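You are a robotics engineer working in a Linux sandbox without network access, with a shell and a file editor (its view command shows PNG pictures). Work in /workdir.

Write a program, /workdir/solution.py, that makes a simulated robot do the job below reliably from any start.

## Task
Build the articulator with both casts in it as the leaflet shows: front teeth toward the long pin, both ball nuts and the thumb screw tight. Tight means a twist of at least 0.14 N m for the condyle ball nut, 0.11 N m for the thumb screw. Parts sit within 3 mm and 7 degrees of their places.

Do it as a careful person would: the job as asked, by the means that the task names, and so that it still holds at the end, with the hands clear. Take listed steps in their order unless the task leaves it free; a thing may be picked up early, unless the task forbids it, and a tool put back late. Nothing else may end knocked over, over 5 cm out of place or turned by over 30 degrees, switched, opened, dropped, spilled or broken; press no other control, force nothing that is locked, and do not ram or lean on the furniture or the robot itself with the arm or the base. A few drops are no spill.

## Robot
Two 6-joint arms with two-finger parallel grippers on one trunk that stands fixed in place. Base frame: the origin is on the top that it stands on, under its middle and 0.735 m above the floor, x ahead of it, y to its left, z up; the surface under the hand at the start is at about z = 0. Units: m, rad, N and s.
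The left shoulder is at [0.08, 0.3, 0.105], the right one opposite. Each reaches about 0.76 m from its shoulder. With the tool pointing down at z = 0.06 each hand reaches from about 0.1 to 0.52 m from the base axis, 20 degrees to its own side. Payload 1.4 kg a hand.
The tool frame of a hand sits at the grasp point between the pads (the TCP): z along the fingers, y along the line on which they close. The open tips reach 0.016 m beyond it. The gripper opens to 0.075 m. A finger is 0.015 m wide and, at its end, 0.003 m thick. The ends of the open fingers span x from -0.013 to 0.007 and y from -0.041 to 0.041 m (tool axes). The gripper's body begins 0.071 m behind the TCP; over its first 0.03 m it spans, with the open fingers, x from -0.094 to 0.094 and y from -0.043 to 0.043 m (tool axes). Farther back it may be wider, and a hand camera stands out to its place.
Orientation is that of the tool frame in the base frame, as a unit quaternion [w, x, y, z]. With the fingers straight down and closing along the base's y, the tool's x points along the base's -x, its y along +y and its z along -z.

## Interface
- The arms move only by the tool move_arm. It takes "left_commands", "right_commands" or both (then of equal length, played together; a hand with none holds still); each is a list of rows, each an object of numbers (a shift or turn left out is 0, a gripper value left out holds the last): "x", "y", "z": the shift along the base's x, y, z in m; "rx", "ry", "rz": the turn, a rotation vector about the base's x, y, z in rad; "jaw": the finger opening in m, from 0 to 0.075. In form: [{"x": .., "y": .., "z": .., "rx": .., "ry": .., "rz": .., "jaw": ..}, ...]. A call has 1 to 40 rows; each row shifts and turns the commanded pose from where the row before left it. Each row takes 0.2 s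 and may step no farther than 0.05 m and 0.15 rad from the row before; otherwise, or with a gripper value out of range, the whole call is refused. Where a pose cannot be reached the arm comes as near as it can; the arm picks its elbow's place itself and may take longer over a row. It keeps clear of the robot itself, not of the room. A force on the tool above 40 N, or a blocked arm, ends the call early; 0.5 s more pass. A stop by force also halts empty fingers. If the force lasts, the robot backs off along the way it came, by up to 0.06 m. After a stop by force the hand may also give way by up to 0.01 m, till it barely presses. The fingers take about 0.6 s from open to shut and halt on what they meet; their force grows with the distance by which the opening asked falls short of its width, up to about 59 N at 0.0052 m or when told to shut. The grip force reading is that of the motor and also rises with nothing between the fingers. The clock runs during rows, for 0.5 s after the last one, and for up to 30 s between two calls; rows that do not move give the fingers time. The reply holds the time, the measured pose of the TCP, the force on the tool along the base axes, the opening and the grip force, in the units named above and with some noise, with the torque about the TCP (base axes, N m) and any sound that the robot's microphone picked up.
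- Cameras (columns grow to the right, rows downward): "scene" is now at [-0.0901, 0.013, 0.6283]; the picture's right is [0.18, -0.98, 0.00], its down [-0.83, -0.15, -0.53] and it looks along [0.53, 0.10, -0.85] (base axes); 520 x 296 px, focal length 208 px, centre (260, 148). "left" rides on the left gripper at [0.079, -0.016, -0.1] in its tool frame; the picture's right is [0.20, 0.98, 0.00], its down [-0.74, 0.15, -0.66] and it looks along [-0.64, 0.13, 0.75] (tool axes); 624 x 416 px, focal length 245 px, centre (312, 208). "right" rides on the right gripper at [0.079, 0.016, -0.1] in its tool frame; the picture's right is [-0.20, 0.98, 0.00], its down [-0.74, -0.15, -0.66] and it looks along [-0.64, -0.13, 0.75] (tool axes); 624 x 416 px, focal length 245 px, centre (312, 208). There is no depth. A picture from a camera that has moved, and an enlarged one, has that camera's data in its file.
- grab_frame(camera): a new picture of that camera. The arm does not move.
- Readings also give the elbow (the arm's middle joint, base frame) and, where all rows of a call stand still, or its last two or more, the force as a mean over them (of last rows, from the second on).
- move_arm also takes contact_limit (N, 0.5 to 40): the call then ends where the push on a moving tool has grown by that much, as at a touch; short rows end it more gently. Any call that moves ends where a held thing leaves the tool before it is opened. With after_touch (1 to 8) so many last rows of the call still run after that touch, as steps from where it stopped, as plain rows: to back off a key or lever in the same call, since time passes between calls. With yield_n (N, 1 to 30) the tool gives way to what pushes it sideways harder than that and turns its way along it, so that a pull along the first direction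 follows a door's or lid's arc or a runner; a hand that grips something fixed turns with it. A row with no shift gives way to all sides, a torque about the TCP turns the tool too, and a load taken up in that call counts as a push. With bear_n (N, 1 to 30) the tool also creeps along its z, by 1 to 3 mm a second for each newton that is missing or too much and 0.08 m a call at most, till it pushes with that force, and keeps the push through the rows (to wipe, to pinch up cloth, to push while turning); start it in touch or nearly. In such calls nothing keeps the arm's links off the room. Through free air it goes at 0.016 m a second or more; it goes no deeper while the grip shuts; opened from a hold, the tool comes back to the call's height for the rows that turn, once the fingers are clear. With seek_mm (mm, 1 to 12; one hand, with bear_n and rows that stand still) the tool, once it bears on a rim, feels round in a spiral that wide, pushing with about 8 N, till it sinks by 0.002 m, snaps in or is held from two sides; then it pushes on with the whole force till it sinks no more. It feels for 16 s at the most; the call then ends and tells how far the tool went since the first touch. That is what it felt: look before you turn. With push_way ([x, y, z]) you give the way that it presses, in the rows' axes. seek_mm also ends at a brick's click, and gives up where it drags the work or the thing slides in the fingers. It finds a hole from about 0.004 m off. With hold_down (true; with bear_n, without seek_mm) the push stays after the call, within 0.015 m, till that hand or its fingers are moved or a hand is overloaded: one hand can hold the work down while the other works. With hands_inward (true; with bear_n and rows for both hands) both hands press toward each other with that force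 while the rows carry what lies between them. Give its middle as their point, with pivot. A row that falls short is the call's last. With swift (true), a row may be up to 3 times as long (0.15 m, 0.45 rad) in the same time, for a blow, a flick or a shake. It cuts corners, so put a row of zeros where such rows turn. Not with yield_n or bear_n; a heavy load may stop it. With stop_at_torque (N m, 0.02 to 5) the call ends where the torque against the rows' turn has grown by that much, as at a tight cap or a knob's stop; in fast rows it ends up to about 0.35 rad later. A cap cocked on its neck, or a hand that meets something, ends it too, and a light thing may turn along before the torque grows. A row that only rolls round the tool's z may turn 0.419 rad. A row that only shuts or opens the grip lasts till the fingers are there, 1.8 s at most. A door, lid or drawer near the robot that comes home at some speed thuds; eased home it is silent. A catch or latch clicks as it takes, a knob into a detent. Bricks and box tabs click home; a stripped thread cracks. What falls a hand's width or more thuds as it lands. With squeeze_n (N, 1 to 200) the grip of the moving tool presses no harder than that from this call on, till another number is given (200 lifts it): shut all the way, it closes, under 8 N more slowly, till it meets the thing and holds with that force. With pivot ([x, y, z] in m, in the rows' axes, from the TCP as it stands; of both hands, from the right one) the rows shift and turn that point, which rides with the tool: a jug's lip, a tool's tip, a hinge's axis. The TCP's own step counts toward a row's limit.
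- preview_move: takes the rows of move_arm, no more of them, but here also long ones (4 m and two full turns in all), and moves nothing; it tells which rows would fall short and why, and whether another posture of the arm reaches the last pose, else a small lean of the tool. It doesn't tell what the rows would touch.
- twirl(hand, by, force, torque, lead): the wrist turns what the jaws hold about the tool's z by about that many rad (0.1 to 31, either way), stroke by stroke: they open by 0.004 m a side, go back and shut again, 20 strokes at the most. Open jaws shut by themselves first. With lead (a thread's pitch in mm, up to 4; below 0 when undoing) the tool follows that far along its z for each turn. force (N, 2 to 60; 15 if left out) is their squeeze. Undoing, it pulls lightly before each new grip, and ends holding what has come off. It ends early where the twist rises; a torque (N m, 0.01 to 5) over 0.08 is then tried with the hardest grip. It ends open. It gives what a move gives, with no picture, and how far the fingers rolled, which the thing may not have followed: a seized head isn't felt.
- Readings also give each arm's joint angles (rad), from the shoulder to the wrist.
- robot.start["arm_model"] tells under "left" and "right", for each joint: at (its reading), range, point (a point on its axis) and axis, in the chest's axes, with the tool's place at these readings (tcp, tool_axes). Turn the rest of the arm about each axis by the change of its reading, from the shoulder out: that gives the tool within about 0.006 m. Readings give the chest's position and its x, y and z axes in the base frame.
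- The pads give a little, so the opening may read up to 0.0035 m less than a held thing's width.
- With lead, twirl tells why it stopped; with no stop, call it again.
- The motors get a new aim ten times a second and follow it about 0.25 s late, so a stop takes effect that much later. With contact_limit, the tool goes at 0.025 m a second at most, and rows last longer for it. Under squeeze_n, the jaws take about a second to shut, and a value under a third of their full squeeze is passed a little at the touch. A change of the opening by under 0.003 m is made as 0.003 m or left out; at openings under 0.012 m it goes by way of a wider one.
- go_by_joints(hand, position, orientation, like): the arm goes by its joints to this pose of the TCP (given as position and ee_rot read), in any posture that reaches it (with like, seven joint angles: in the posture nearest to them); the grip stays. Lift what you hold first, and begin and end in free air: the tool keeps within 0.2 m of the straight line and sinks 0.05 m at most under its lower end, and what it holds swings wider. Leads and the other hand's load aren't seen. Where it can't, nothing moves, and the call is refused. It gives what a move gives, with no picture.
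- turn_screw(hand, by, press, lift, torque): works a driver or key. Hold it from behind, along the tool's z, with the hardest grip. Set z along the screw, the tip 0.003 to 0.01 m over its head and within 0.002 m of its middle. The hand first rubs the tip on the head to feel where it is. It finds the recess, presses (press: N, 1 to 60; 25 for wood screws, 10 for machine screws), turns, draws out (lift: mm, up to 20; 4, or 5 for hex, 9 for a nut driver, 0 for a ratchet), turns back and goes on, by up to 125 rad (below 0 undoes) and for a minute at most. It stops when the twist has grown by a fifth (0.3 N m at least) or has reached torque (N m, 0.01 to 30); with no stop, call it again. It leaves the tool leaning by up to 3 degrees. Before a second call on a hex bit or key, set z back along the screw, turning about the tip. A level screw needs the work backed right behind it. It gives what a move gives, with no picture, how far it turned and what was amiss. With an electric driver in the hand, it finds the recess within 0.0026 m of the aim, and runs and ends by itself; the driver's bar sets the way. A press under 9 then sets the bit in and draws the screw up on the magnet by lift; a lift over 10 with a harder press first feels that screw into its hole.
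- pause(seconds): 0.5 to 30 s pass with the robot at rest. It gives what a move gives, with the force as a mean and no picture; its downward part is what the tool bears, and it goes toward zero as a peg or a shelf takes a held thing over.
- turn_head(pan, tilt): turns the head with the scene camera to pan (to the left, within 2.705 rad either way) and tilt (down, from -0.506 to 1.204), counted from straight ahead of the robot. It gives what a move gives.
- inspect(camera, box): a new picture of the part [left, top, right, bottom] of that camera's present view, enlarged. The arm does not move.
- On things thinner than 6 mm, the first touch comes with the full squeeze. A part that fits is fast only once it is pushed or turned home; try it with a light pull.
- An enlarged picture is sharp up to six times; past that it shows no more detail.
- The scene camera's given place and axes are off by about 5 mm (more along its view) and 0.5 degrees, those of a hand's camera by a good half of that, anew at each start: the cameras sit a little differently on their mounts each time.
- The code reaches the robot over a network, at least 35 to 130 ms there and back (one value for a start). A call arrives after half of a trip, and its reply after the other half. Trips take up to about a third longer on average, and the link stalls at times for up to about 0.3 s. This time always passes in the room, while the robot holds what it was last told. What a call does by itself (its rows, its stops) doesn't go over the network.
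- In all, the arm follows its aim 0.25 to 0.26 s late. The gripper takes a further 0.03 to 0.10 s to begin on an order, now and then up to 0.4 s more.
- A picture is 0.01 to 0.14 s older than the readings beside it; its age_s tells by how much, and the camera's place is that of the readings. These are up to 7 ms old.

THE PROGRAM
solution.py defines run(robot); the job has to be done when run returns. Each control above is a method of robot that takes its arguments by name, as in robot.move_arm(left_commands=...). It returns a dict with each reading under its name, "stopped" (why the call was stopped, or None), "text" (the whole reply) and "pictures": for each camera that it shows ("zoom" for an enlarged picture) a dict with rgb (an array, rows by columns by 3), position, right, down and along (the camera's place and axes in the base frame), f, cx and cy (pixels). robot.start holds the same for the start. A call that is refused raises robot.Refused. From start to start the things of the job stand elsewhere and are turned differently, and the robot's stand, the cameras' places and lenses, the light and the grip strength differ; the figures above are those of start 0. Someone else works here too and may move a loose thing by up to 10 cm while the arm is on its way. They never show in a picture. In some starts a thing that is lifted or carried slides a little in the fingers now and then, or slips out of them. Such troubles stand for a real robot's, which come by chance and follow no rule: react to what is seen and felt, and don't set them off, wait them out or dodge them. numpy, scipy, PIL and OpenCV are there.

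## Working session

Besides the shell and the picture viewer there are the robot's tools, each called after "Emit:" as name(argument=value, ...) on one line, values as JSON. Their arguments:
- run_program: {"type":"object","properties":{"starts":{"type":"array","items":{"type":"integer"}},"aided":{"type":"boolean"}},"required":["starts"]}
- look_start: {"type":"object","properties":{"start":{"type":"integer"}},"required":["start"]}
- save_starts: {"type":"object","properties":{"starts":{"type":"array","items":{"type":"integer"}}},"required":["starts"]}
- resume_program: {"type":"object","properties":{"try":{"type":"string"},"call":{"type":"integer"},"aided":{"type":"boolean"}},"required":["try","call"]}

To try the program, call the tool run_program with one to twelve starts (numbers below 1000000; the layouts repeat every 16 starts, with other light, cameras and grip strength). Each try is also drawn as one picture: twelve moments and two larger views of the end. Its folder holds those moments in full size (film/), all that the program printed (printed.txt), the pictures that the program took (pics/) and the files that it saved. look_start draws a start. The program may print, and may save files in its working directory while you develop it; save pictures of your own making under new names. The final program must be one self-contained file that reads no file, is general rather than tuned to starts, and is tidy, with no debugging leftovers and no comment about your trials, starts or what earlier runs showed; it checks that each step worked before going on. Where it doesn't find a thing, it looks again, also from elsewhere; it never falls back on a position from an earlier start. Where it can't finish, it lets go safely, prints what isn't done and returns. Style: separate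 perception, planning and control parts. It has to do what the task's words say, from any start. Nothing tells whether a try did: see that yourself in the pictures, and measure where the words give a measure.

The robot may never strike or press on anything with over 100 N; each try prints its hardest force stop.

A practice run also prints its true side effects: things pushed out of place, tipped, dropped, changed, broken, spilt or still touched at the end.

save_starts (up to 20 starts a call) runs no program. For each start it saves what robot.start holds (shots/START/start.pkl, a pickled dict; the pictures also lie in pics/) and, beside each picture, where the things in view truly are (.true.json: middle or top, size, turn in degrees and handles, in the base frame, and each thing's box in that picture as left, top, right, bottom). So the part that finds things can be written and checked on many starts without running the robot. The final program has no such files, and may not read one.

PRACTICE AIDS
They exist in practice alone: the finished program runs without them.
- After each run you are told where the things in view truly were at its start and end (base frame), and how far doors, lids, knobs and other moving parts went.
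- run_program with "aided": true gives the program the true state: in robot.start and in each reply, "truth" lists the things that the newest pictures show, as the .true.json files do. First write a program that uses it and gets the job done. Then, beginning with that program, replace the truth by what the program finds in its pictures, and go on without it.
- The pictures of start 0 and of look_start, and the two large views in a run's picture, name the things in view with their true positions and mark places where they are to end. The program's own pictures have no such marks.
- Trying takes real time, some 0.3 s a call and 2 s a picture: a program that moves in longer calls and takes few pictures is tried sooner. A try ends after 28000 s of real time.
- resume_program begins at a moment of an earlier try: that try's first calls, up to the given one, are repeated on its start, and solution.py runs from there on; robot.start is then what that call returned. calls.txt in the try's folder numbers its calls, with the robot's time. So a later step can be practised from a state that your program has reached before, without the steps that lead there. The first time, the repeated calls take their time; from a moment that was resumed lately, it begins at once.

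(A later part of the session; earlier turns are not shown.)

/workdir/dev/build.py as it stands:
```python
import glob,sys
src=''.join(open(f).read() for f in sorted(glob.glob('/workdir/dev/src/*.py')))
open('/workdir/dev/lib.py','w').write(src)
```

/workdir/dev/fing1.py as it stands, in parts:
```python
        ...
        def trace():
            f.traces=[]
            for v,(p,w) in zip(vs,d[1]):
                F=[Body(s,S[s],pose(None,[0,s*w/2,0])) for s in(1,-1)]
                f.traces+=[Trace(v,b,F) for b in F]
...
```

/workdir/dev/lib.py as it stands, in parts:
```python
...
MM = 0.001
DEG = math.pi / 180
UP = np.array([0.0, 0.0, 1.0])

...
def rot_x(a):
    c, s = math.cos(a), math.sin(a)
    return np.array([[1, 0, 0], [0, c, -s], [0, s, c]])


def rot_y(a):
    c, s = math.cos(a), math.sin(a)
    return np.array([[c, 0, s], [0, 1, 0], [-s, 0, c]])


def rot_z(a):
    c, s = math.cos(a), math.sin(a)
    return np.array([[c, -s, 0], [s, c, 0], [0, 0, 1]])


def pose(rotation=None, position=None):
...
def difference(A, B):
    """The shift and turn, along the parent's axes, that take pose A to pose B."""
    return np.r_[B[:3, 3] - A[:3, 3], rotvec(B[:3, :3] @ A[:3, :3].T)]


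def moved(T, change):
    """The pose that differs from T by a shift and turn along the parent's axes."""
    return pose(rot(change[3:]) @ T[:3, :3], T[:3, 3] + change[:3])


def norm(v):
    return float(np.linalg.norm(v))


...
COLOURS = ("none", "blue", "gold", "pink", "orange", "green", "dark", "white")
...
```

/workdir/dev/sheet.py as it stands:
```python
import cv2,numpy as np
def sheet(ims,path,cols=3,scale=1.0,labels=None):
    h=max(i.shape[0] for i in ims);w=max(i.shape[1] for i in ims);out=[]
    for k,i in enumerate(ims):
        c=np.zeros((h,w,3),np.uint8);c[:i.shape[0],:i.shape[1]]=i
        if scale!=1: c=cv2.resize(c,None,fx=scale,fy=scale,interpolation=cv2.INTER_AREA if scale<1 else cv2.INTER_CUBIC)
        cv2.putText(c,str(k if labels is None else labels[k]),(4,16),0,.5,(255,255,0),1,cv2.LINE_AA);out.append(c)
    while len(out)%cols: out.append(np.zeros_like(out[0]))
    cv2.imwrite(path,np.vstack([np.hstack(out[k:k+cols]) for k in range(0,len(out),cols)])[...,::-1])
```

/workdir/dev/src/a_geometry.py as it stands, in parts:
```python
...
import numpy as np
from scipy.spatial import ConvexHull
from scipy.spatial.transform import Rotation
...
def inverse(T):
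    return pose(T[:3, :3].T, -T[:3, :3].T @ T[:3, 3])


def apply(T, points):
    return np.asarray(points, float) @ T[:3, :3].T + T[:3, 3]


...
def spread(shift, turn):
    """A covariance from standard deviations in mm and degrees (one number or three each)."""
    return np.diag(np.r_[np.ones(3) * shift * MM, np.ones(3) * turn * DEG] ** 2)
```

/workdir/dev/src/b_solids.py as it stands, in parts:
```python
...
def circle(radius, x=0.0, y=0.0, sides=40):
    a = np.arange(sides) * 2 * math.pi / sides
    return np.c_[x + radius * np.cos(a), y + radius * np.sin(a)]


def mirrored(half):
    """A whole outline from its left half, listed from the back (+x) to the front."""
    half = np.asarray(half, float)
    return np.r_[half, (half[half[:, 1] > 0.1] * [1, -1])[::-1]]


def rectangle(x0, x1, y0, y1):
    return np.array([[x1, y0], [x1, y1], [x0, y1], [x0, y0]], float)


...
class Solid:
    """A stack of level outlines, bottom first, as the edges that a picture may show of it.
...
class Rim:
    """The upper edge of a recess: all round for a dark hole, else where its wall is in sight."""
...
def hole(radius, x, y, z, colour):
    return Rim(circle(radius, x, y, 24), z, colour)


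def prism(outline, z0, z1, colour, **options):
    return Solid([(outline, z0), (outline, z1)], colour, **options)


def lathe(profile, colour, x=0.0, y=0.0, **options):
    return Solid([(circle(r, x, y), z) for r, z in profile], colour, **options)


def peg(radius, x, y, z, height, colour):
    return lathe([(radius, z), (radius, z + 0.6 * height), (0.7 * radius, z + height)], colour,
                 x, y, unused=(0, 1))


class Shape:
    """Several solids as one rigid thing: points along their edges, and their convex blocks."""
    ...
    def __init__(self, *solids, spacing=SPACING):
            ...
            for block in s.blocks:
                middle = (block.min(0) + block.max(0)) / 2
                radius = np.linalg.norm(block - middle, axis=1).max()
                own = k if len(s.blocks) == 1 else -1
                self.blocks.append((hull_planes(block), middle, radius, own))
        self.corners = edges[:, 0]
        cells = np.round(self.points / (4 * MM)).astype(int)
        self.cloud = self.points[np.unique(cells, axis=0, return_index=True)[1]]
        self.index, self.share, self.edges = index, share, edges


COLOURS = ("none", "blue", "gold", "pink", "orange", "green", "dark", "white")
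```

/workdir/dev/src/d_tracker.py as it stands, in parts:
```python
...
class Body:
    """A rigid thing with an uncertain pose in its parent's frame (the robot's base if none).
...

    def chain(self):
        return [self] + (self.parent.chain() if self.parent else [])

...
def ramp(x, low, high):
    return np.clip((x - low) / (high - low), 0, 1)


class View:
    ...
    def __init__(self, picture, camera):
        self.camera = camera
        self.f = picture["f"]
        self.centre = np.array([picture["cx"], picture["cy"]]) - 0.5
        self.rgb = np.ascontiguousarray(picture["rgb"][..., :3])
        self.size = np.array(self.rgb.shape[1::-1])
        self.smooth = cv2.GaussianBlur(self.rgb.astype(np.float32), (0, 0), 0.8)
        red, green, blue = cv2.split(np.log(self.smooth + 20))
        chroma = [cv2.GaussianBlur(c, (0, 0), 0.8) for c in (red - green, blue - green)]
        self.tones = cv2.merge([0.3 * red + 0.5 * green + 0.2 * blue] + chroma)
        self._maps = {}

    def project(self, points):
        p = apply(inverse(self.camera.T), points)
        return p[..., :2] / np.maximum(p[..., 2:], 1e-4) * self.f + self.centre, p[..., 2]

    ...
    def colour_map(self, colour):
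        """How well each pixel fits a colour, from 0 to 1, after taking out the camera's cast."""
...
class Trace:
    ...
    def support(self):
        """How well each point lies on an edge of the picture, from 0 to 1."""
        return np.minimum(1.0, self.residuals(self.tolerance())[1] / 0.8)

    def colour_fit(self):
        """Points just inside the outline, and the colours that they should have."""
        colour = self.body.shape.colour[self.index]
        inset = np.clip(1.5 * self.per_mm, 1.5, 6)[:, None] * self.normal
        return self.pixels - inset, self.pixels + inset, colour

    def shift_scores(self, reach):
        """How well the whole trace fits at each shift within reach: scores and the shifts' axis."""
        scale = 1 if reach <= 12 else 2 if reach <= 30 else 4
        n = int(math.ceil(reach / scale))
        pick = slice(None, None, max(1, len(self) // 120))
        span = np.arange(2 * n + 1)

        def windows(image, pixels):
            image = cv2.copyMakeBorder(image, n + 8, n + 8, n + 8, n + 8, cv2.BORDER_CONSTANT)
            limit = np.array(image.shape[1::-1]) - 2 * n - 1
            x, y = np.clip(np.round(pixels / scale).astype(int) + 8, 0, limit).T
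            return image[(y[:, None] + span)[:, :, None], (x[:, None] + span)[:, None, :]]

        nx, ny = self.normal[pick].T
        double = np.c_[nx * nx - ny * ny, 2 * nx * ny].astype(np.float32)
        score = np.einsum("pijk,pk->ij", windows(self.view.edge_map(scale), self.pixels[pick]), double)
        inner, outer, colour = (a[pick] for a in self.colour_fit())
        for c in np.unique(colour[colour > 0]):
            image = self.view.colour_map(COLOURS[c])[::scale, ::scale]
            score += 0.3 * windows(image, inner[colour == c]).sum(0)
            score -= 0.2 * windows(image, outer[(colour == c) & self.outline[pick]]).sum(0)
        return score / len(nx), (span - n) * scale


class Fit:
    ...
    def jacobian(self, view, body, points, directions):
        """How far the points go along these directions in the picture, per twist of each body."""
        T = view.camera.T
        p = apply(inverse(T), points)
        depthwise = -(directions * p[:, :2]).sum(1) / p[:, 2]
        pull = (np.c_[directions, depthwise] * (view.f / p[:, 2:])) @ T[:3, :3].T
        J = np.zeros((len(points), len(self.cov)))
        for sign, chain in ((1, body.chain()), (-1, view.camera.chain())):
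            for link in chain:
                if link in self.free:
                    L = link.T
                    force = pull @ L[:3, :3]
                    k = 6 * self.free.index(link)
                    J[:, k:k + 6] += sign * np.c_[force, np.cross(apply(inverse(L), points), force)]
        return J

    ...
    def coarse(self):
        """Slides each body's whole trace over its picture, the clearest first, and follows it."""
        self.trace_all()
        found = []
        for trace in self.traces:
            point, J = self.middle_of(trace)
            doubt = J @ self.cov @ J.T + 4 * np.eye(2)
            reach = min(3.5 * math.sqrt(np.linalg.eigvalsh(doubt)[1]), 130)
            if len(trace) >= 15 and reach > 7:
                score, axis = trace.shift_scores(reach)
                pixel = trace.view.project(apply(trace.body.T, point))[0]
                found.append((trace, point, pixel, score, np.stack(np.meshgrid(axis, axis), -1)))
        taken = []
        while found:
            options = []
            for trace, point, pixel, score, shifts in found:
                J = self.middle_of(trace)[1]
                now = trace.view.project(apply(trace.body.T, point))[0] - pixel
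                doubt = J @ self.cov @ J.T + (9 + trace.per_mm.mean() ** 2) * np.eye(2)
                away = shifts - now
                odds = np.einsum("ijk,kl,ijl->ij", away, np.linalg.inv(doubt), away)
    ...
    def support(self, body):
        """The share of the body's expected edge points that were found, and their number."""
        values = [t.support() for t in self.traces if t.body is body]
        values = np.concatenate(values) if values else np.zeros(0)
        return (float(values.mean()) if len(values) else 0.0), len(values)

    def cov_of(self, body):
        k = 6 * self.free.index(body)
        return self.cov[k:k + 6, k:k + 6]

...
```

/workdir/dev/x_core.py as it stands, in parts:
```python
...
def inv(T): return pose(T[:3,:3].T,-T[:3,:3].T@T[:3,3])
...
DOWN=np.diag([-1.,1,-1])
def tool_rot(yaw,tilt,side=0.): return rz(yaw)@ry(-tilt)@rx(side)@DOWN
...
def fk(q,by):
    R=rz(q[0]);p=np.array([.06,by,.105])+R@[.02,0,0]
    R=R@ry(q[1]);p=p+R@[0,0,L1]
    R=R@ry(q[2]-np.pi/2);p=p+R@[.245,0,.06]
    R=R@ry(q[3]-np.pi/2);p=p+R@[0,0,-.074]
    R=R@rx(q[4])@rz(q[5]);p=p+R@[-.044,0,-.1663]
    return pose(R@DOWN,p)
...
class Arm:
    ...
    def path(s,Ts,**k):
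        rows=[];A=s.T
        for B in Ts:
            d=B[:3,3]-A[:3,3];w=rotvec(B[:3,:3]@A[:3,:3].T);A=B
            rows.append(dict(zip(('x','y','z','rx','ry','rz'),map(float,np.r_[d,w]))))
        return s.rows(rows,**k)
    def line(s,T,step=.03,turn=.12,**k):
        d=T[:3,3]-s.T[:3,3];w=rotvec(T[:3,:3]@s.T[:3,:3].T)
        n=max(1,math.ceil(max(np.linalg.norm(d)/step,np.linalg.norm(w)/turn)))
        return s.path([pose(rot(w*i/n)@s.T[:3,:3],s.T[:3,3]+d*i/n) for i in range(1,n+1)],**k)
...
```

```bash
cd /workdir/dev; python3 - <<'E'
import re
s=open('src/b_solids.py').read()
s=s.replace('''        self.index, self.share, self.edges = index, share, edges
''','''        self.index, self.share, self.edges = index, share, edges
        self.middle = (self.cloud.min(0) + self.cloud.max(0)) / 2
        self.radius = np.linalg.norm(self.cloud - self.middle, axis=1).max()

    def distance(self, points):
        """How near the nearest of the points comes to the blocks; below 0 inside them."""
        return min(((points @ planes[:, :3].T + planes[:, 3]).max(1).min()
                    for planes, *_ in self.blocks), default=1.0)
''')
open('src/b_solids.py','w').write(s)
E
cat >> src/a_geometry.py <<'E'


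def recast(cov, rotation):
    """The covariance of a twist, along axes that are turned by the rotation."""
    both = np.kron(np.eye(2), rotation)
    return both.T @ cov @ both


def between(A, B, share):
    return moved(A, share * difference(A, B))


def tool_axes(heading, tilt):
    """Fingers down and closing level, then tilted to point toward the heading."""
    return rot_z(heading) @ rot_y(-tilt) @ DOWN


class Chain:
    """The kinematics of one arm, with the elbow up."""

    LOWEST = np.array([-2.5, -1.53, 0.035, -1.536, -1.53, -2.059])
    HIGHEST = np.array([2.5, 2.05, 3.05, 1.536, 1.53, 2.059])
    SHOULDER, UPPER_ARM, WRIST = 0.02, 0.264, 0.074
    FOREARM = np.array([0.245, 0.0, 0.06])
    TOOL = np.array([-0.044, 0.0, -0.1663])

    def __init__(self, foot):
        self.foot = np.asarray(foot, float)

    def forward(self, q):
        R = rot_z(q[0])
        p = self.foot + R[:, 0] * self.SHOULDER
        R = R @ rot_y(q[1])
        p = p + R[:, 2] * self.UPPER_ARM
        R = R @ rot_y(q[2] - math.pi / 2)
        p = p + R @ self.FOREARM
        R = R @ rot_y(q[3] - math.pi / 2)
        p = p - R[:, 2] * self.WRIST
        R = R @ rot_x(q[4]) @ rot_z(q[5])
        return pose(R @ DOWN, p + R @ self.TOOL)

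    def joints(self, T):
        """The joint angles for a pose of the tool; too far away, those of the stretched arm."""
        R = T[:3, :3] @ DOWN
        x, y, z = T[:3, 3] - R @ self.TOOL - self.foot
        swing = math.atan2(y, x)
        M = rot_z(-swing) @ R
        pitch = math.atan2(M[0, 2], M[2, 2])
        out = math.hypot(x, y) - self.SHOULDER + self.WRIST * math.sin(pitch)
        up = z + self.WRIST * math.cos(pitch)
        span, upper, fore = math.hypot(out, up), self.UPPER_ARM, math.hypot(*self.FOREARM)
        bend = (upper ** 2 + span ** 2 - fore ** 2) / (2 * upper * span)
        lift = math.atan2(out, up) - math.acos(min(1.0, bend))
        slope = (math.atan2(out - upper * math.sin(lift), up - upper * math.cos(lift))
                 + math.atan2(self.FOREARM[2], self.FOREARM[0]))
        return np.array([swing, lift, slope - lift, pitch + math.pi - slope,
                         -math.asin(min(1.0, max(-1.0, M[1, 2]))), math.atan2(M[1, 0], M[1, 1])])

    def margin(self, T):
        """How far, in rad, the joints stay from their limits and the elbow from straight."""
        q = self.joints(T)
        return min((q - self.LOWEST).min(), (self.HIGHEST - q).min(), q[2] - 0.55)

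    def jacobian(self, q):
        T = self.forward(q)
        return np.array([difference(T, self.forward(q + 1e-4 * e)) for e in np.eye(6)]).T / 1e-4
E
sed -i 's/^UP = np.array(\[0.0, 0.0, 1.0\])/UP = np.array([0.0, 0.0, 1.0])\nDOWN = np.diag([-1.0, 1.0, -1.0])/' src/a_geometry.py
cat > src/c_parts.py <<'E'


# Each part's frame has x toward the studs, y to the left and z up, as the part sits in the end.

def base_shape():
    plate = mirrored([(98, 62), (96.8, 66.1), (93.8, 68.8), (90, 70), (70, 70), (66.2, 68.6),
                      (63.4, 66), (62, 62), (62, 28.8), (60.3, 24.8), (57.9, 22.9), (55.3, 22.1),
                      (37.3, 22.1), (33.7, 23.1), (32, 24.3), (24.8, 31.4), (16.1, 36.7),
                      (5.7, 39.6), (-5.7, 39.6), (-16.1, 36.7), (-24.8, 31.4), (-31.8, 24.1),
                      (-33.7, 22.7), (-36.9, 22), (-56.4, 22), (-66, 19.5), (-71.5, 14.9),
                      (-74.6, 10.6), (-77, 0)])
    blocks = [rectangle(62, 98, -69, 69), rectangle(-70, 62, -22, 22), circle(39.5, sides=14),
              circle(21.5, -55, sides=12)]
    solids = [prism(plate, 2, 13.9, "blue", unused=(0,), blocks=blocks),
              peg(4.1, -59, 0, 14, 7, "none")]
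    for side in (1, -1):
        solids += [lathe([(2.8, 14), (2.8, 91), (1.8, 93)], "none", 80, 55 * side, unused=(0, 1)),
                   peg(2.9, 13 * side, 0, 14, 6, "none")]
    return Shape(*solids)


def pillar_shape():
    return Shape(lathe([(9.2, 0), (9.95, 0.8), (9.95, 58.1), (9.2, 58.9)], "none", creases=False),
                 Rim(circle(4.1, sides=24), 58.9, "none", weight=0.5))


def bar_shape():
    outline = mirrored([(12, 0), (12, 56.2), (10.7, 61.6), (8, 65), (5.3, 66.7), (0, 68),
                        (-5.3, 66.7), (-8, 65), (-10.7, 61.6), (-12, 56.2), (-12, 0)])
    return Shape(prism(outline, 0, 9.9, "blue"), *(hole(3.4, 0, y, 9.9, "blue") for y in (55, -55)))


def nut_shape():
    ball = [(5.8 * math.sin(a), 23.4 - 5.8 * math.cos(a)) for a in np.linspace(35, 174, 13) * DEG]
    return Shape(lathe([(10, 0), (10, 12.9), (2.6, 17.5)], "gold", unused=(2,)),
                 lathe(ball, "gold", unused=(0, -1)))


def table_shape():
    return Shape(lathe([(13.9, 0), (13.9, 11.1)], "dark"))


PLATE = mirrored([(23, 6.4), (20.1, 17), (13, 24.2), (3, 27), (-3, 27), (-13, 24.2), (-20.1, 17),
                  (-23, 6.4)])
PLASTER = mirrored([(26.2, 24.7), (25.1, 29), (22, 32.1), (17.6, 33.1), (-2.8, 33.1), (-16.3, 29.4),
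                    (-26.4, 19.3), (-30.1, 5.6)])


def lower_plate_shape():
    return Shape(prism(PLATE, 0, 7.9, "dark"), *(hole(3.4, x, 0, 7.9, "dark") for x in (13, -13)),
                 *(peg(2.9, 0, y, 7.9, 5.8, "none") for y in (14, -14)))


def upper_plate_shape():
    return Shape(prism(PLATE, 0, 8.8, "orange"), hole(3, 0, 0, 8.8, "none"),
                 *(peg(2.6, x, 0, 8.8, 5.9, "none") for x in (13, -13)))


def lower_cast_shape():
    stone = mirrored([(27.2, 34.2), (24.9, 36.4), (-2.7, 36.4), (-17.1, 32.5), (-27.6, 21.9),
                      (-31.4, 7.7)])
    arch = [([(-12.6, 0), (-7.6, 10), (4.5, 15.6), (26.1, 18.8), (25.3, 36.2), (4.8, 36.1),
              (-15.6, 27.9), (-27.3, 17.3), (-31.9, 0)], 18.3),
            ([(-19.4, 0), (-14.4, 12.7), (3.4, 18.7), (26.3, 22.9), (26, 32.5), (5.7, 31.8),
              (-11.2, 23.5), (-24.7, 11.5), (-27, 0)], 29.4),
            ([(-22, 0), (-17.7, 11), (1.4, 21.7), (20.1, 24.5), (19.1, 30.3), (2.1, 28.1),
              (-13.1, 22.4), (-21.6, 12.7), (-23.4, 0)], 32.9)]
    pieces = [[2, 3, 4, 5], [1, 2, 5, 6], [0, 1, 6, 7, 8], [0, 15, 10, 9, 8], [15, 14, 11, 10],
              [14, 13, 12, 11]]
    return Shape(prism(PLASTER, 0, 11, "none", unused=(1,)),
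                 prism(stone, 11.5, 17, "gold", unused=(1,)),
                 prism(rectangle(16.6, 26.6, -17, 17), 17, 19.3, "gold", unused=(0,), sides=False,
                       creases=False),
                 Solid([(mirrored(half), z) for half, z in arch], "gold", unused=(0,),
                       creases=False, weight=0.4, blocks=pieces))


def upper_cast_shape():
    stone = mirrored([(27.5, 33.9), (25, 36.4), (-2.7, 36.5), (-17, 32.5), (-28.8, 20.5),
                      (-32.7, 6.7)])
    return Shape(prism(PLASTER, 24, 34, "white", unused=(0,)),
                 prism(stone, 14, 22.2, "green", unused=(0,)),
                 *(hole(3.4, 0, y, 34, "white") for y in (14, -14)))


def wax_shape():
    outer = mirrored([(29.9, 17.2), (29.6, 33.3), (28.4, 35.1), (26.5, 36.1), (12.5, 35), (0, 32.3),
                      (-8.3, 29.3), (-15.5, 25.3), (-21.5, 20.3), (-26.3, 13.9), (-29.1, 7.1),
                      (-30, 0)])
    inner = mirrored([(26.4, 16.2), (26.1, 32.8), (12.9, 31.9), (0, 29), (-8.1, 25.8),
                      (-14.4, 22.1), (-19.7, 17.7), (-23.8, 11.8), (-26.2, 6), (-26.8, 0)])
    return Shape(prism(outer, 0, 11.5, "pink"), Rim(inner, 11.5, "pink", dark=False, weight=1.0))


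def upper_arm_shape():
    plate = mirrored([(92.8, 62.1), (92, 64.6), (90, 67.8), (85.3, 69.9), (74.7, 69.9), (70.4, 68.4),
                      (67.9, 65.1), (66.9, 61.8), (66.9, 20), (65.4, 17.6), (63.2, 15.3), (59.6, 14),
                      (25, 14), (21.8, 15.2), (14.6, 21.5), (8, 24.7), (0, 26), (-8, 24.7),
                      (-14.6, 21.5), (-21.8, 15.2), (-25.3, 14), (-64.2, 13.8), (-69.9, 12.5),
                      (-73.6, 9.4), (-75.6, 6.5), (-77, 0)])
    blocks = [rectangle(67, 93, -69, 69), rectangle(-73, 67, -14, 14), circle(25.7, sides=12)]
    solids = [prism(plate, 0, 9.9, "blue", blocks=blocks), hole(4.2, -59, 0, 17.8, "none"),
              lathe([(9.5, 9.9), (9.5, 17.8)], "none", -59, unused=(0,))]
    solids += [hole(3.45, x, 0, 9.9, "blue") for x in (13, 0, -13)]
    solids += [prism(rectangle(70, 90, y - 10.5, y + 10.5), 11, 16.6, "none", unused=(0,))
               for y in (55, -55)]
    return Shape(*solids)


def pin_shape():
    return Shape(lathe([(3.9, 10), (3.9, 98.3)], "none", unused=(0, 1)),
                 lathe([(7.4, 98.3), (7.4, 109), (6.8, 110.4), (5.4, 111)], "pink"))


def screw_shape():
    return Shape(lathe([(12.3, 22.7), (12.3, 33.6)], "dark"),
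                 lathe([(8.3, 16.8), (8.3, 22.7)], "dark", unused=(1,)))


def finger_shape(side):
    """A finger whose pad lies in the plane y = 0 of the tool's frame."""
    levels = [(rectangle(x0, x1, *sorted([side * y0, side * y1])), z) for z, x0, x1, y0, y1 in
              [(-50, -58.9, 9.3, 2.5, 21.1), (-13.9, -27.5, 8.6, 0.5, 6.7),
               (13.4, -4.5, 7.8, -0.2, 2.4)]]
    return Shape(Solid(levels[:2], "dark", unused=(0, 1)), Solid(levels[1:], "dark", unused=(0,)))


def wrist_shape(camera_y):
    """Boxes round the gripper's body, its motor, and the camera on its stalk."""
    boxes = [(-94, 12, -46, 46, -112, -52), (-80, -8, -36, 36, -240, -112),
             (-8, 70, -12, 12, -142, -112), (70, 106, camera_y - 18, camera_y + 18, -130, -92)]
    return Shape(*(prism(rectangle(*b[:4]), *b[4:], "none") for b in boxes), spacing=4 * MM)


BOARD_TOP = 8 * MM
BOARD = Shape(prism(rectangle(-134.7, 164.3, -399.4, 399.4), -8, 0, "none", unused=(0,), blocks=[],
                    weight=0.3), spacing=4 * MM)
HOLDER = Shape(prism(rectangle(-14.9, 14.9, -39.9, 39.9), 0, 29.8, "none"))
LEAFLET = Shape(Solid([(rectangle(174, 184, -270, 270), 0), (rectangle(296, 306, -270, 270), 265)],
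                      "none"), spacing=4 * MM)
FINGERS = {side: finger_shape(side) for side in (1, -1)}


class Grip:
    """Where a part is pinched: about the point (x, 0) of its frame, the tips down to height z.

    The fingers close along the part's y, or along its x if `across` is set.
    """

    def __init__(self, width, z, x=0.0, across=False, depth=5.0):
        self.width, self.z, self.x = width * MM, z * MM, x * MM
        self.across, self.depth = across, depth * MM


class Kind:
    """What is known of a part beforehand.

    `turns` counts the headings in which it looks alike (0 if round), `raised` is how high it
    waits above the board, `place` its origin on the part named by `on`, and `travel` the way
    that it goes down from the first touch to there.
    """

    def __init__(self, name, shape, colour, turns=1, raised=0.0, grips=(), squeeze=40.0, on=None,
                 place=(0, 0, 0), travel=0.0, torque=0.0):
        self.name, self.shape, self.colour, self.turns = name, shape, colour, turns
        self.raised, self.grips, self.squeeze = raised * MM, grips, squeeze
        self.on, self.place, self.travel = on, np.array(place, float) * MM, travel * MM
        self.torque = torque


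BASE = Kind("base", base_shape(), "blue")
PILLAR = Kind("pillar", pillar_shape(), None, 0, grips=[Grip(20, 36, depth=11)],
              on="base", place=(80, 55, 14), travel=79)
BAR = Kind("cross bar", bar_shape(), "blue", 2, 8, [Grip(24, -2, across=True, depth=7)],
           on="base", place=(80, 0, 73), travel=20)
NUT = Kind("ball nut", nut_shape(), "gold", 0, grips=[Grip(20, 2)],
           on="base", place=(80, 55, 83), travel=10, torque=0.14)
TABLE = Kind("incisal table", table_shape(), None, 0, grips=[Grip(28, 2)],
             on="base", place=(-59, 0, 14), travel=7)
LOWER_PLATE = Kind("lower plate", lower_plate_shape(), None, 2,
                   grips=[Grip(54, 1.2, depth=3), Grip(46, 1.2, across=True, depth=3)],
                   on="base", place=(0, 0, 14), travel=6)
LOWER_CAST = Kind("lower cast", lower_cast_shape(), "gold",
                  grips=[Grip(58.6, 8, x=-2.1, across=True, depth=6)],
                  on="lower plate", place=(0, 0, 8), travel=6)
WAX = Kind("wax bite", wax_shape(), "pink", grips=[Grip(60, 2, across=True)], squeeze=8,
           on="lower cast", place=(-1.7, 0, 30.5), travel=4.5)
UPPER_CAST = Kind("upper cast", upper_cast_shape(), "white", 1, 4.2,
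                  [Grip(60.2, 12, x=-2.6, across=True, depth=6)],
                  on="wax bite", place=(1.7, 0, 7.5), travel=4.5)
UPPER_PLATE = Kind("upper plate", upper_plate_shape(), "orange", 2, 8.2,
                   [Grip(54, 1.2, depth=3.5), Grip(46, 1.2, across=True, depth=3.5)],
                   on="upper cast", place=(0, 0, 34), travel=6)
UPPER_ARM = Kind("upper arm", upper_arm_shape(), "blue", 1, 8, [Grip(28, -3, x=40, depth=8)],
                 on="upper plate", place=(0, 0, 9), travel=10)
PIN = Kind("incisal pin", pin_shape(), "pink", 0, grips=[Grip(15, 98, depth=6)],
           on="upper arm", place=(-59, 0, -78), travel=96)
SCREW = Kind("thumb screw", screw_shape(), None, 0, 13.5, [Grip(24.6, 22)],
             on="upper arm", place=(0, 0, -6.8), travel=16.8, torque=0.11)
E
python3 build.py; python3 - <<'E'
import time;t=time.time()
from lib import *
print(time.time()-t)
import x_core as X
c=Chain([.06,.3,.105]);rng=np.random.default_rng(0)
for i in range(3):
    q=np.array([0,.2,1.7,1,0,0])+rng.normal(size=6)*.3;print(np.abs(c.forward(q)-X.fk(q,.3)).max(),np.abs(c.joints(c.forward(q))-q).max())
print(c.joints(pose(tool_axes(0,.8),[.9,.3,.1])),c.margin(pose(tool_axes(0,.8),[.9,.3,.1])))
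for k in (BASE,PILLAR,UPPER_ARM,LOWER_CAST): print(k.name,len(k.shape.points),len(k.shape.cloud),sum(len(b[0]) for b in k.shape.blocks))
print(len(LEAFLET.cloud),len(wrist_shape(16).cloud),len(FINGERS[1].cloud))
E
```

```text
0.5355837345123291
2.7755575615628914e-17 6.661338147750939e-16
0.0 2.220446049250313e-16
1.3877787807814457e-17 2.220446049250313e-16
[ 0.          1.29223825  0.24017101  0.80918339 -0.          0.        ] -0.30982899213982695
base 8650 543 152
pillar 2624 264 32
upper arm 2386 461 50
lower cast 1575 405 138
824 644 99
```

```bash
cd /workdir/dev; python3 - <<'E'
import cv2
from sheet import sheet
sheet([cv2.imread(f'/workdir/shots/{i}/pics/000_scene.png')[...,::-1] for i in range(16)],'/workdir/pics/a.png',4)
E
```

```text
(no output)
```

View /workdir/pics/a.png

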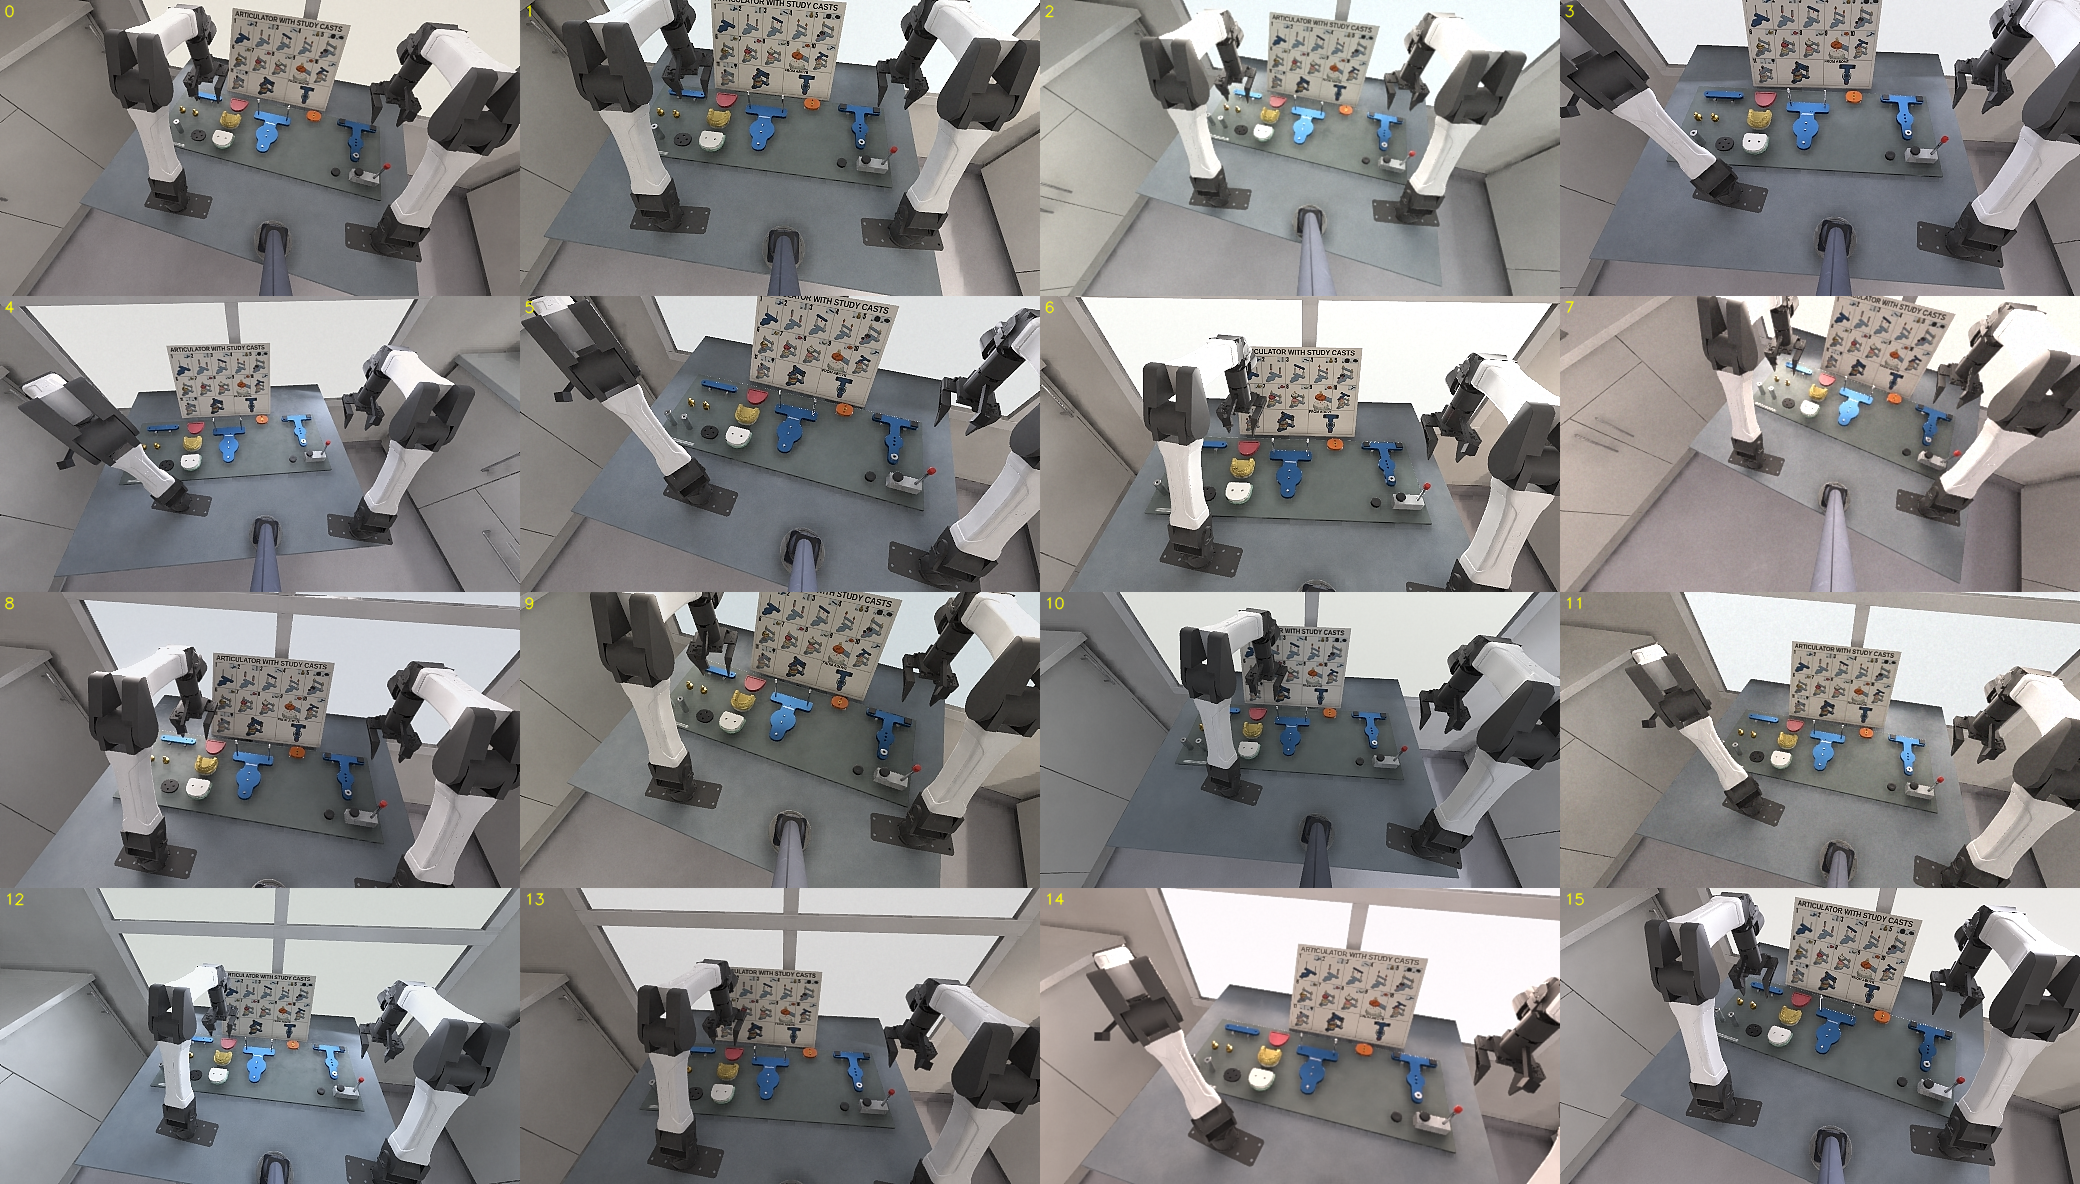

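```bash
cd /workdir/dev; python3 - <<'E'
s=open('src/d_tracker.py').read()
old=s[s.index('    def shift_scores(self, reach):'):s.index('        nx, ny = self.normal[pick].T')]
new='''    def shift_scores(self, reach, scale):
        """How well the whole trace fits at each shift within reach: the scores and the shifts."""
        n = int(math.ceil(reach / scale))
        pick = slice(None, None, max(1, len(self) // 100))
        span = np.arange(-n, n + 1)

        def windows(image, pixels):
            x, y = np.round(pixels / scale).astype(int).T
            rows = np.clip(y[:, None] + span, 0, image.shape[0] - 1)
            columns = np.clip(x[:, None] + span, 0, image.shape[1] - 1)
            return image[rows[:, :, None], columns[:, None, :]]

'''
s=s.replace(old,new)
s=s.replace("return score / len(nx), (span - n) * scale","return score / len(nx), np.stack(np.meshgrid(span, span), -1) * scale")
s=s.replace('''                score, axis = trace.shift_scores(reach)
                pixel = trace.view.project(apply(trace.body.T, point))[0]
                found.append((trace, point, pixel, score, np.stack(np.meshgrid(axis, axis), -1)))
''','''                scale = 1 if reach <= 12 else 2 if reach <= 30 else 4
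                pixel = trace.view.project(apply(trace.body.T, point))[0]
                found.append((trace, point, pixel, *trace.shift_scores(reach, scale)))
''')
s=s.replace('''    def shift_scores(''','''    def hue(self):
        """For each point of a coloured solid, how well the picture shows that colour there."""
        inner, _, colour = self.colour_fit()
        x, y = np.clip(np.round(inner).astype(int), 0, self.view.size - 1).T
        return np.array([self.view.colour_map(COLOURS[c])[row, column]
                         for c, row, column in zip(colour, y, x) if 0 < c < COLOURS.index("dark")])

    def shift_scores(''')
s=s.replace('''    def cov_of(self, body):''','''    def agreement(self, body):
        """The support for a body, lowered where the pictures lack its colour, and the count."""
        share, count = self.support(body)
        hue = np.concatenate([t.hue() for t in self.traces if t.body is body] + [[]])
        return share * (ramp(hue.mean(), -0.3, 0.5) if len(hue) > 10 else 1.0), count

    def cov_of(self, body):''')
s=s.replace('''        self.smooth = cv2.GaussianBlur(self.rgb.astype(np.float32), (0, 0), 0.8)
        red, green, blue = cv2.split(np.log(self.smooth + 20))''','''        smooth = cv2.GaussianBlur(self.rgb.astype(np.float32), (0, 0), 0.8)
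        red, green, blue = cv2.split(np.log(smooth + 20))''')
open('src/d_tracker.py','w').write(s)
E
cat > src/e_hand.py <<'E'


def camera_pose(picture):
    u, _, vt = np.linalg.svd(np.c_[picture["right"], picture["down"], picture["along"]])
    return pose(u @ vt, picture["position"])


def tool_pose(reply, side):
    w, x, y, z = reply[side + "_ee_rot"]
    return pose(Rotation.from_quat([x, y, z, w]).as_matrix(), reply[side + "_position"])


class Deviation:
    """Learns, as a Gaussian process, how a hand's true pose differs from the one that is read."""

    USUAL = np.array([0.0, 0.0, 1.8, 1.1, 0.0, 0.0])
    SMOOTH, SMOOTH_RANGE = spread(2.5, 0.5), 0.8
    DRIFT, DRIFT_RANGE = spread(0.8, 0.25), 0.5
    NOISE = spread(0.15, 0.04)
    MEMORY = 36

    def __init__(self, chain):
        self.chain, self.seen, self.travel = chain, [], 0.0
        self.inverse = self.weights = None

    def describe(self, read):
        """The effects of joint offsets and gains, and of offsets in the base and in the tool."""
        q = self.chain.joints(read)
        J = self.chain.jacobian(q)
        effects = np.c_[J * 1.0 * DEG, J * (q - self.USUAL) * 0.7 * DEG, np.sqrt(spread(4, 1.8)),
                        np.kron(np.eye(2), read[:3, :3]) @ np.sqrt(spread(1.5, 0.8))]
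        return effects, q, self.travel

    def kernel(self, these, those):
        (A, qa, ta), (B, qb, tb) = ([np.array(x) for x in zip(*side)] for side in (these, those))
        apart = (((qa[:, None] - qb) * [1, 1, 1, 1, 1, 0.5]) ** 2).sum(2)
        return (np.concatenate(A) @ np.concatenate(B).T
                + np.kron(np.exp(-0.5 * apart / self.SMOOTH_RANGE ** 2), self.SMOOTH)
                + np.kron(np.exp(-np.abs(ta[:, None] - tb) / self.DRIFT_RANGE), self.DRIFT))

    def learn(self, read, true, cov):
        self.seen.append((self.describe(read), difference(read, true), cov + self.NOISE))
        if len(self.seen) > self.MEMORY:
            q = np.array([s[0][1] for s in self.seen])
            apart = np.linalg.norm(q[:, None] - q, axis=2) + 9 * np.tril(np.ones((len(q),) * 2))
            del self.seen[int(np.argmin(apart[:-4].min(1)))]
        places, errors, noises = zip(*self.seen)
        self.inverse = np.linalg.inv(self.kernel(places, places) + block_diag(*noises))
        self.weights = self.inverse @ np.concatenate(errors)

    def predict(self, read):
        here = [self.describe(read)]
        cov = self.kernel(here, here) + self.NOISE
        if not self.seen:
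            return np.zeros(6), cov
        across = self.kernel(here, [s[0] for s in self.seen])
        return across @ self.weights, cov - across @ self.inverse @ across.T


class Hand(Body):
    """A gripper at its true pose, with its fingers, its camera and what it holds."""

    def __init__(self, side, start):
        super().__init__(side)
        self.side = side
        base_axis = start["arm_model"][side]["point"][0]
        self.chain_of_joints = Chain([base_axis[0], base_axis[1], start["chest position"][2]])
        self.deviation = Deviation(self.chain_of_joints)
        self.read = tool_pose(start, side)
        self.stated_mount = inverse(self.read) @ camera_pose(start["pictures"][side])
        self.camera = Body("camera", None, self.stated_mount.copy(), spread(3, 0.3), self)
        self.fingers = [Body(side, shape, parent=self) for side, shape in FINGERS.items()]
        self.wrist = Body("wrist", wrist_shape(self.stated_mount[1, 3] / MM), parent=self)
        self.load, self.width = None, 0.0
        self.update(start)

    def update(self, reply):
        self.width = reply[self.side + "_grip_width"]
        for finger in self.fingers:
            finger.local = pose(None, [0, finger.name * self.width / 2, 0])
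        self.set_reading(tool_pose(reply, self.side))

    def set_reading(self, read):
        joints = self.chain_of_joints.joints
        self.deviation.travel += norm(joints(read) - joints(self.read)) + 0.002
        self.read = read
        error, cov = self.deviation.predict(read)
        self.local = moved(read, error)
        self.cov = recast(cov, self.local[:3, :3])

    def reading_for(self, T):
        """What will be read when the hand is truly at T."""
        read = moved(T, difference(self.local, self.read))
        for _ in range(2):
            read = moved(T, -self.deviation.predict(read)[0])
        return read
E
sed -i 's/^from scipy.spatial import ConvexHull/from scipy.linalg import block_diag\nfrom scipy.spatial import ConvexHull/' src/a_geometry.py
python3 - <<'E'
import re
s=open('/workdir/dev/src/d_tracker.py').read()
s=s.replace('def chain(self):','def lineage(self):').replace('self.parent.chain()','self.parent.lineage()').replace('for sign, chain in ((1, body.chain()), (-1, view.camera.chain())):\n            for link in chain:','for sign, lineage in ((1, body.lineage()), (-1, view.camera.lineage())):\n            for link in lineage:')
open('/workdir/dev/src/d_tracker.py','w').write(s)
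s=open('/workdir/dev/src/e_hand.py').read().replace('chain_of_joints','chain')
open('/workdir/dev/src/e_hand.py','w').write(s)
E
python3 build.py
cat > /workdir/solution.py <<'E'
import sys; sys.path.insert(0,'/workdir/dev')
import x_core as X, pickle, numpy as np
def run(robot):
    L,R=X.Arm(robot,'left'),X.Arm(robot,'right');log=dict(start=robot.start,shots=[])
    for a,q0 in((L,1.15),(R,-.5)):
        a.line(X.pose(X.tool_rot(np.arctan2(a.T[1,3]-a.by,a.T[0,3]-.06),.25),a.T[:3,3]+[0,0,.06]))
        a.joints(X.fk([q0,.1,1.55,1.2,0,0],a.by))
    r=robot.turn_head(pan=.2,tilt=1.0);log['r']=r
    p=robot.grab_frame(camera='scene')['pictures']['scene'];log['full']=p
    u=X.project(p,np.array([[x,y,0] for x in(.1,.6) for y in(-.42,.68)]));lo=np.maximum(u.min(0),0).astype(int);hi=np.minimum(u.max(0),[520,296])
    n=np.ceil((hi-lo)/[130,74]).astype(int);lo=np.clip(((lo+hi)/2-n*[65,37]).astype(int),0,[520,296]-n*[130,74])
    log['tiles']=[robot.inspect(camera='scene',box=[int(v) for v in(lo[0]+130*i,lo[1]+74*j,lo[0]+130*i+130,lo[1]+74*j+74)])['pictures']['zoom'] for i in range(n[0]) for j in range(n[1])]
    for a,q in((L,[1.15,.1,1.55,1.2,0,0]),(R,[-.5,.1,1.55,1.2,0,0]),(L,[.9,-.8,2.15,1.4,0,0]),(L,[.3,-.8,2.15,1.4,0,0]),(L,[-.6,-.6,2.0,1.4,0,0]),(R,[.3,-.6,2.0,1.4,0,0])):
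        a.joints(X.fk(q,a.by));r=robot.pause(seconds=.5)
        log['shots'].append((a.side,r,robot.grab_frame(camera=a.side)['pictures'][a.side]))
    pickle.dump(log,open('log.pkl','wb'))
E
python3 - <<'E'
import sys; sys.path.insert(0,'/workdir/dev')
import x_core as X, numpy as np
for q in ([1.15,.1,1.55,1.2,0,0],[.9,-.8,2.15,1.4,0,0],[-.6,-.6,2.0,1.4,0,0]):
    T=X.fk(q,.3);print(T[:3,3].round(3),T[:3,2].round(2))
E
```

```text
[0.192 0.594 0.165] [ 0.12  0.26 -0.96]
[0.127 0.384 0.162] [ 0.24  0.3  -0.92]
[0.177 0.22  0.183] [ 0.28 -0.19 -0.94]
```

```bash
cd /workdir; sed -i 's/\[.9,-.8,2.15,1.4,0,0\]/[.9,-.55,1.95,1.42,0,0]/; s/\[.3,-.8,2.15,1.4,0,0\]/[.3,-.55,1.95,1.42,0,0]/; s/-.6,2.0,1.4,0,0/-.55,1.95,1.4,0,0/g' solution.py
```

```text
(no output)
```

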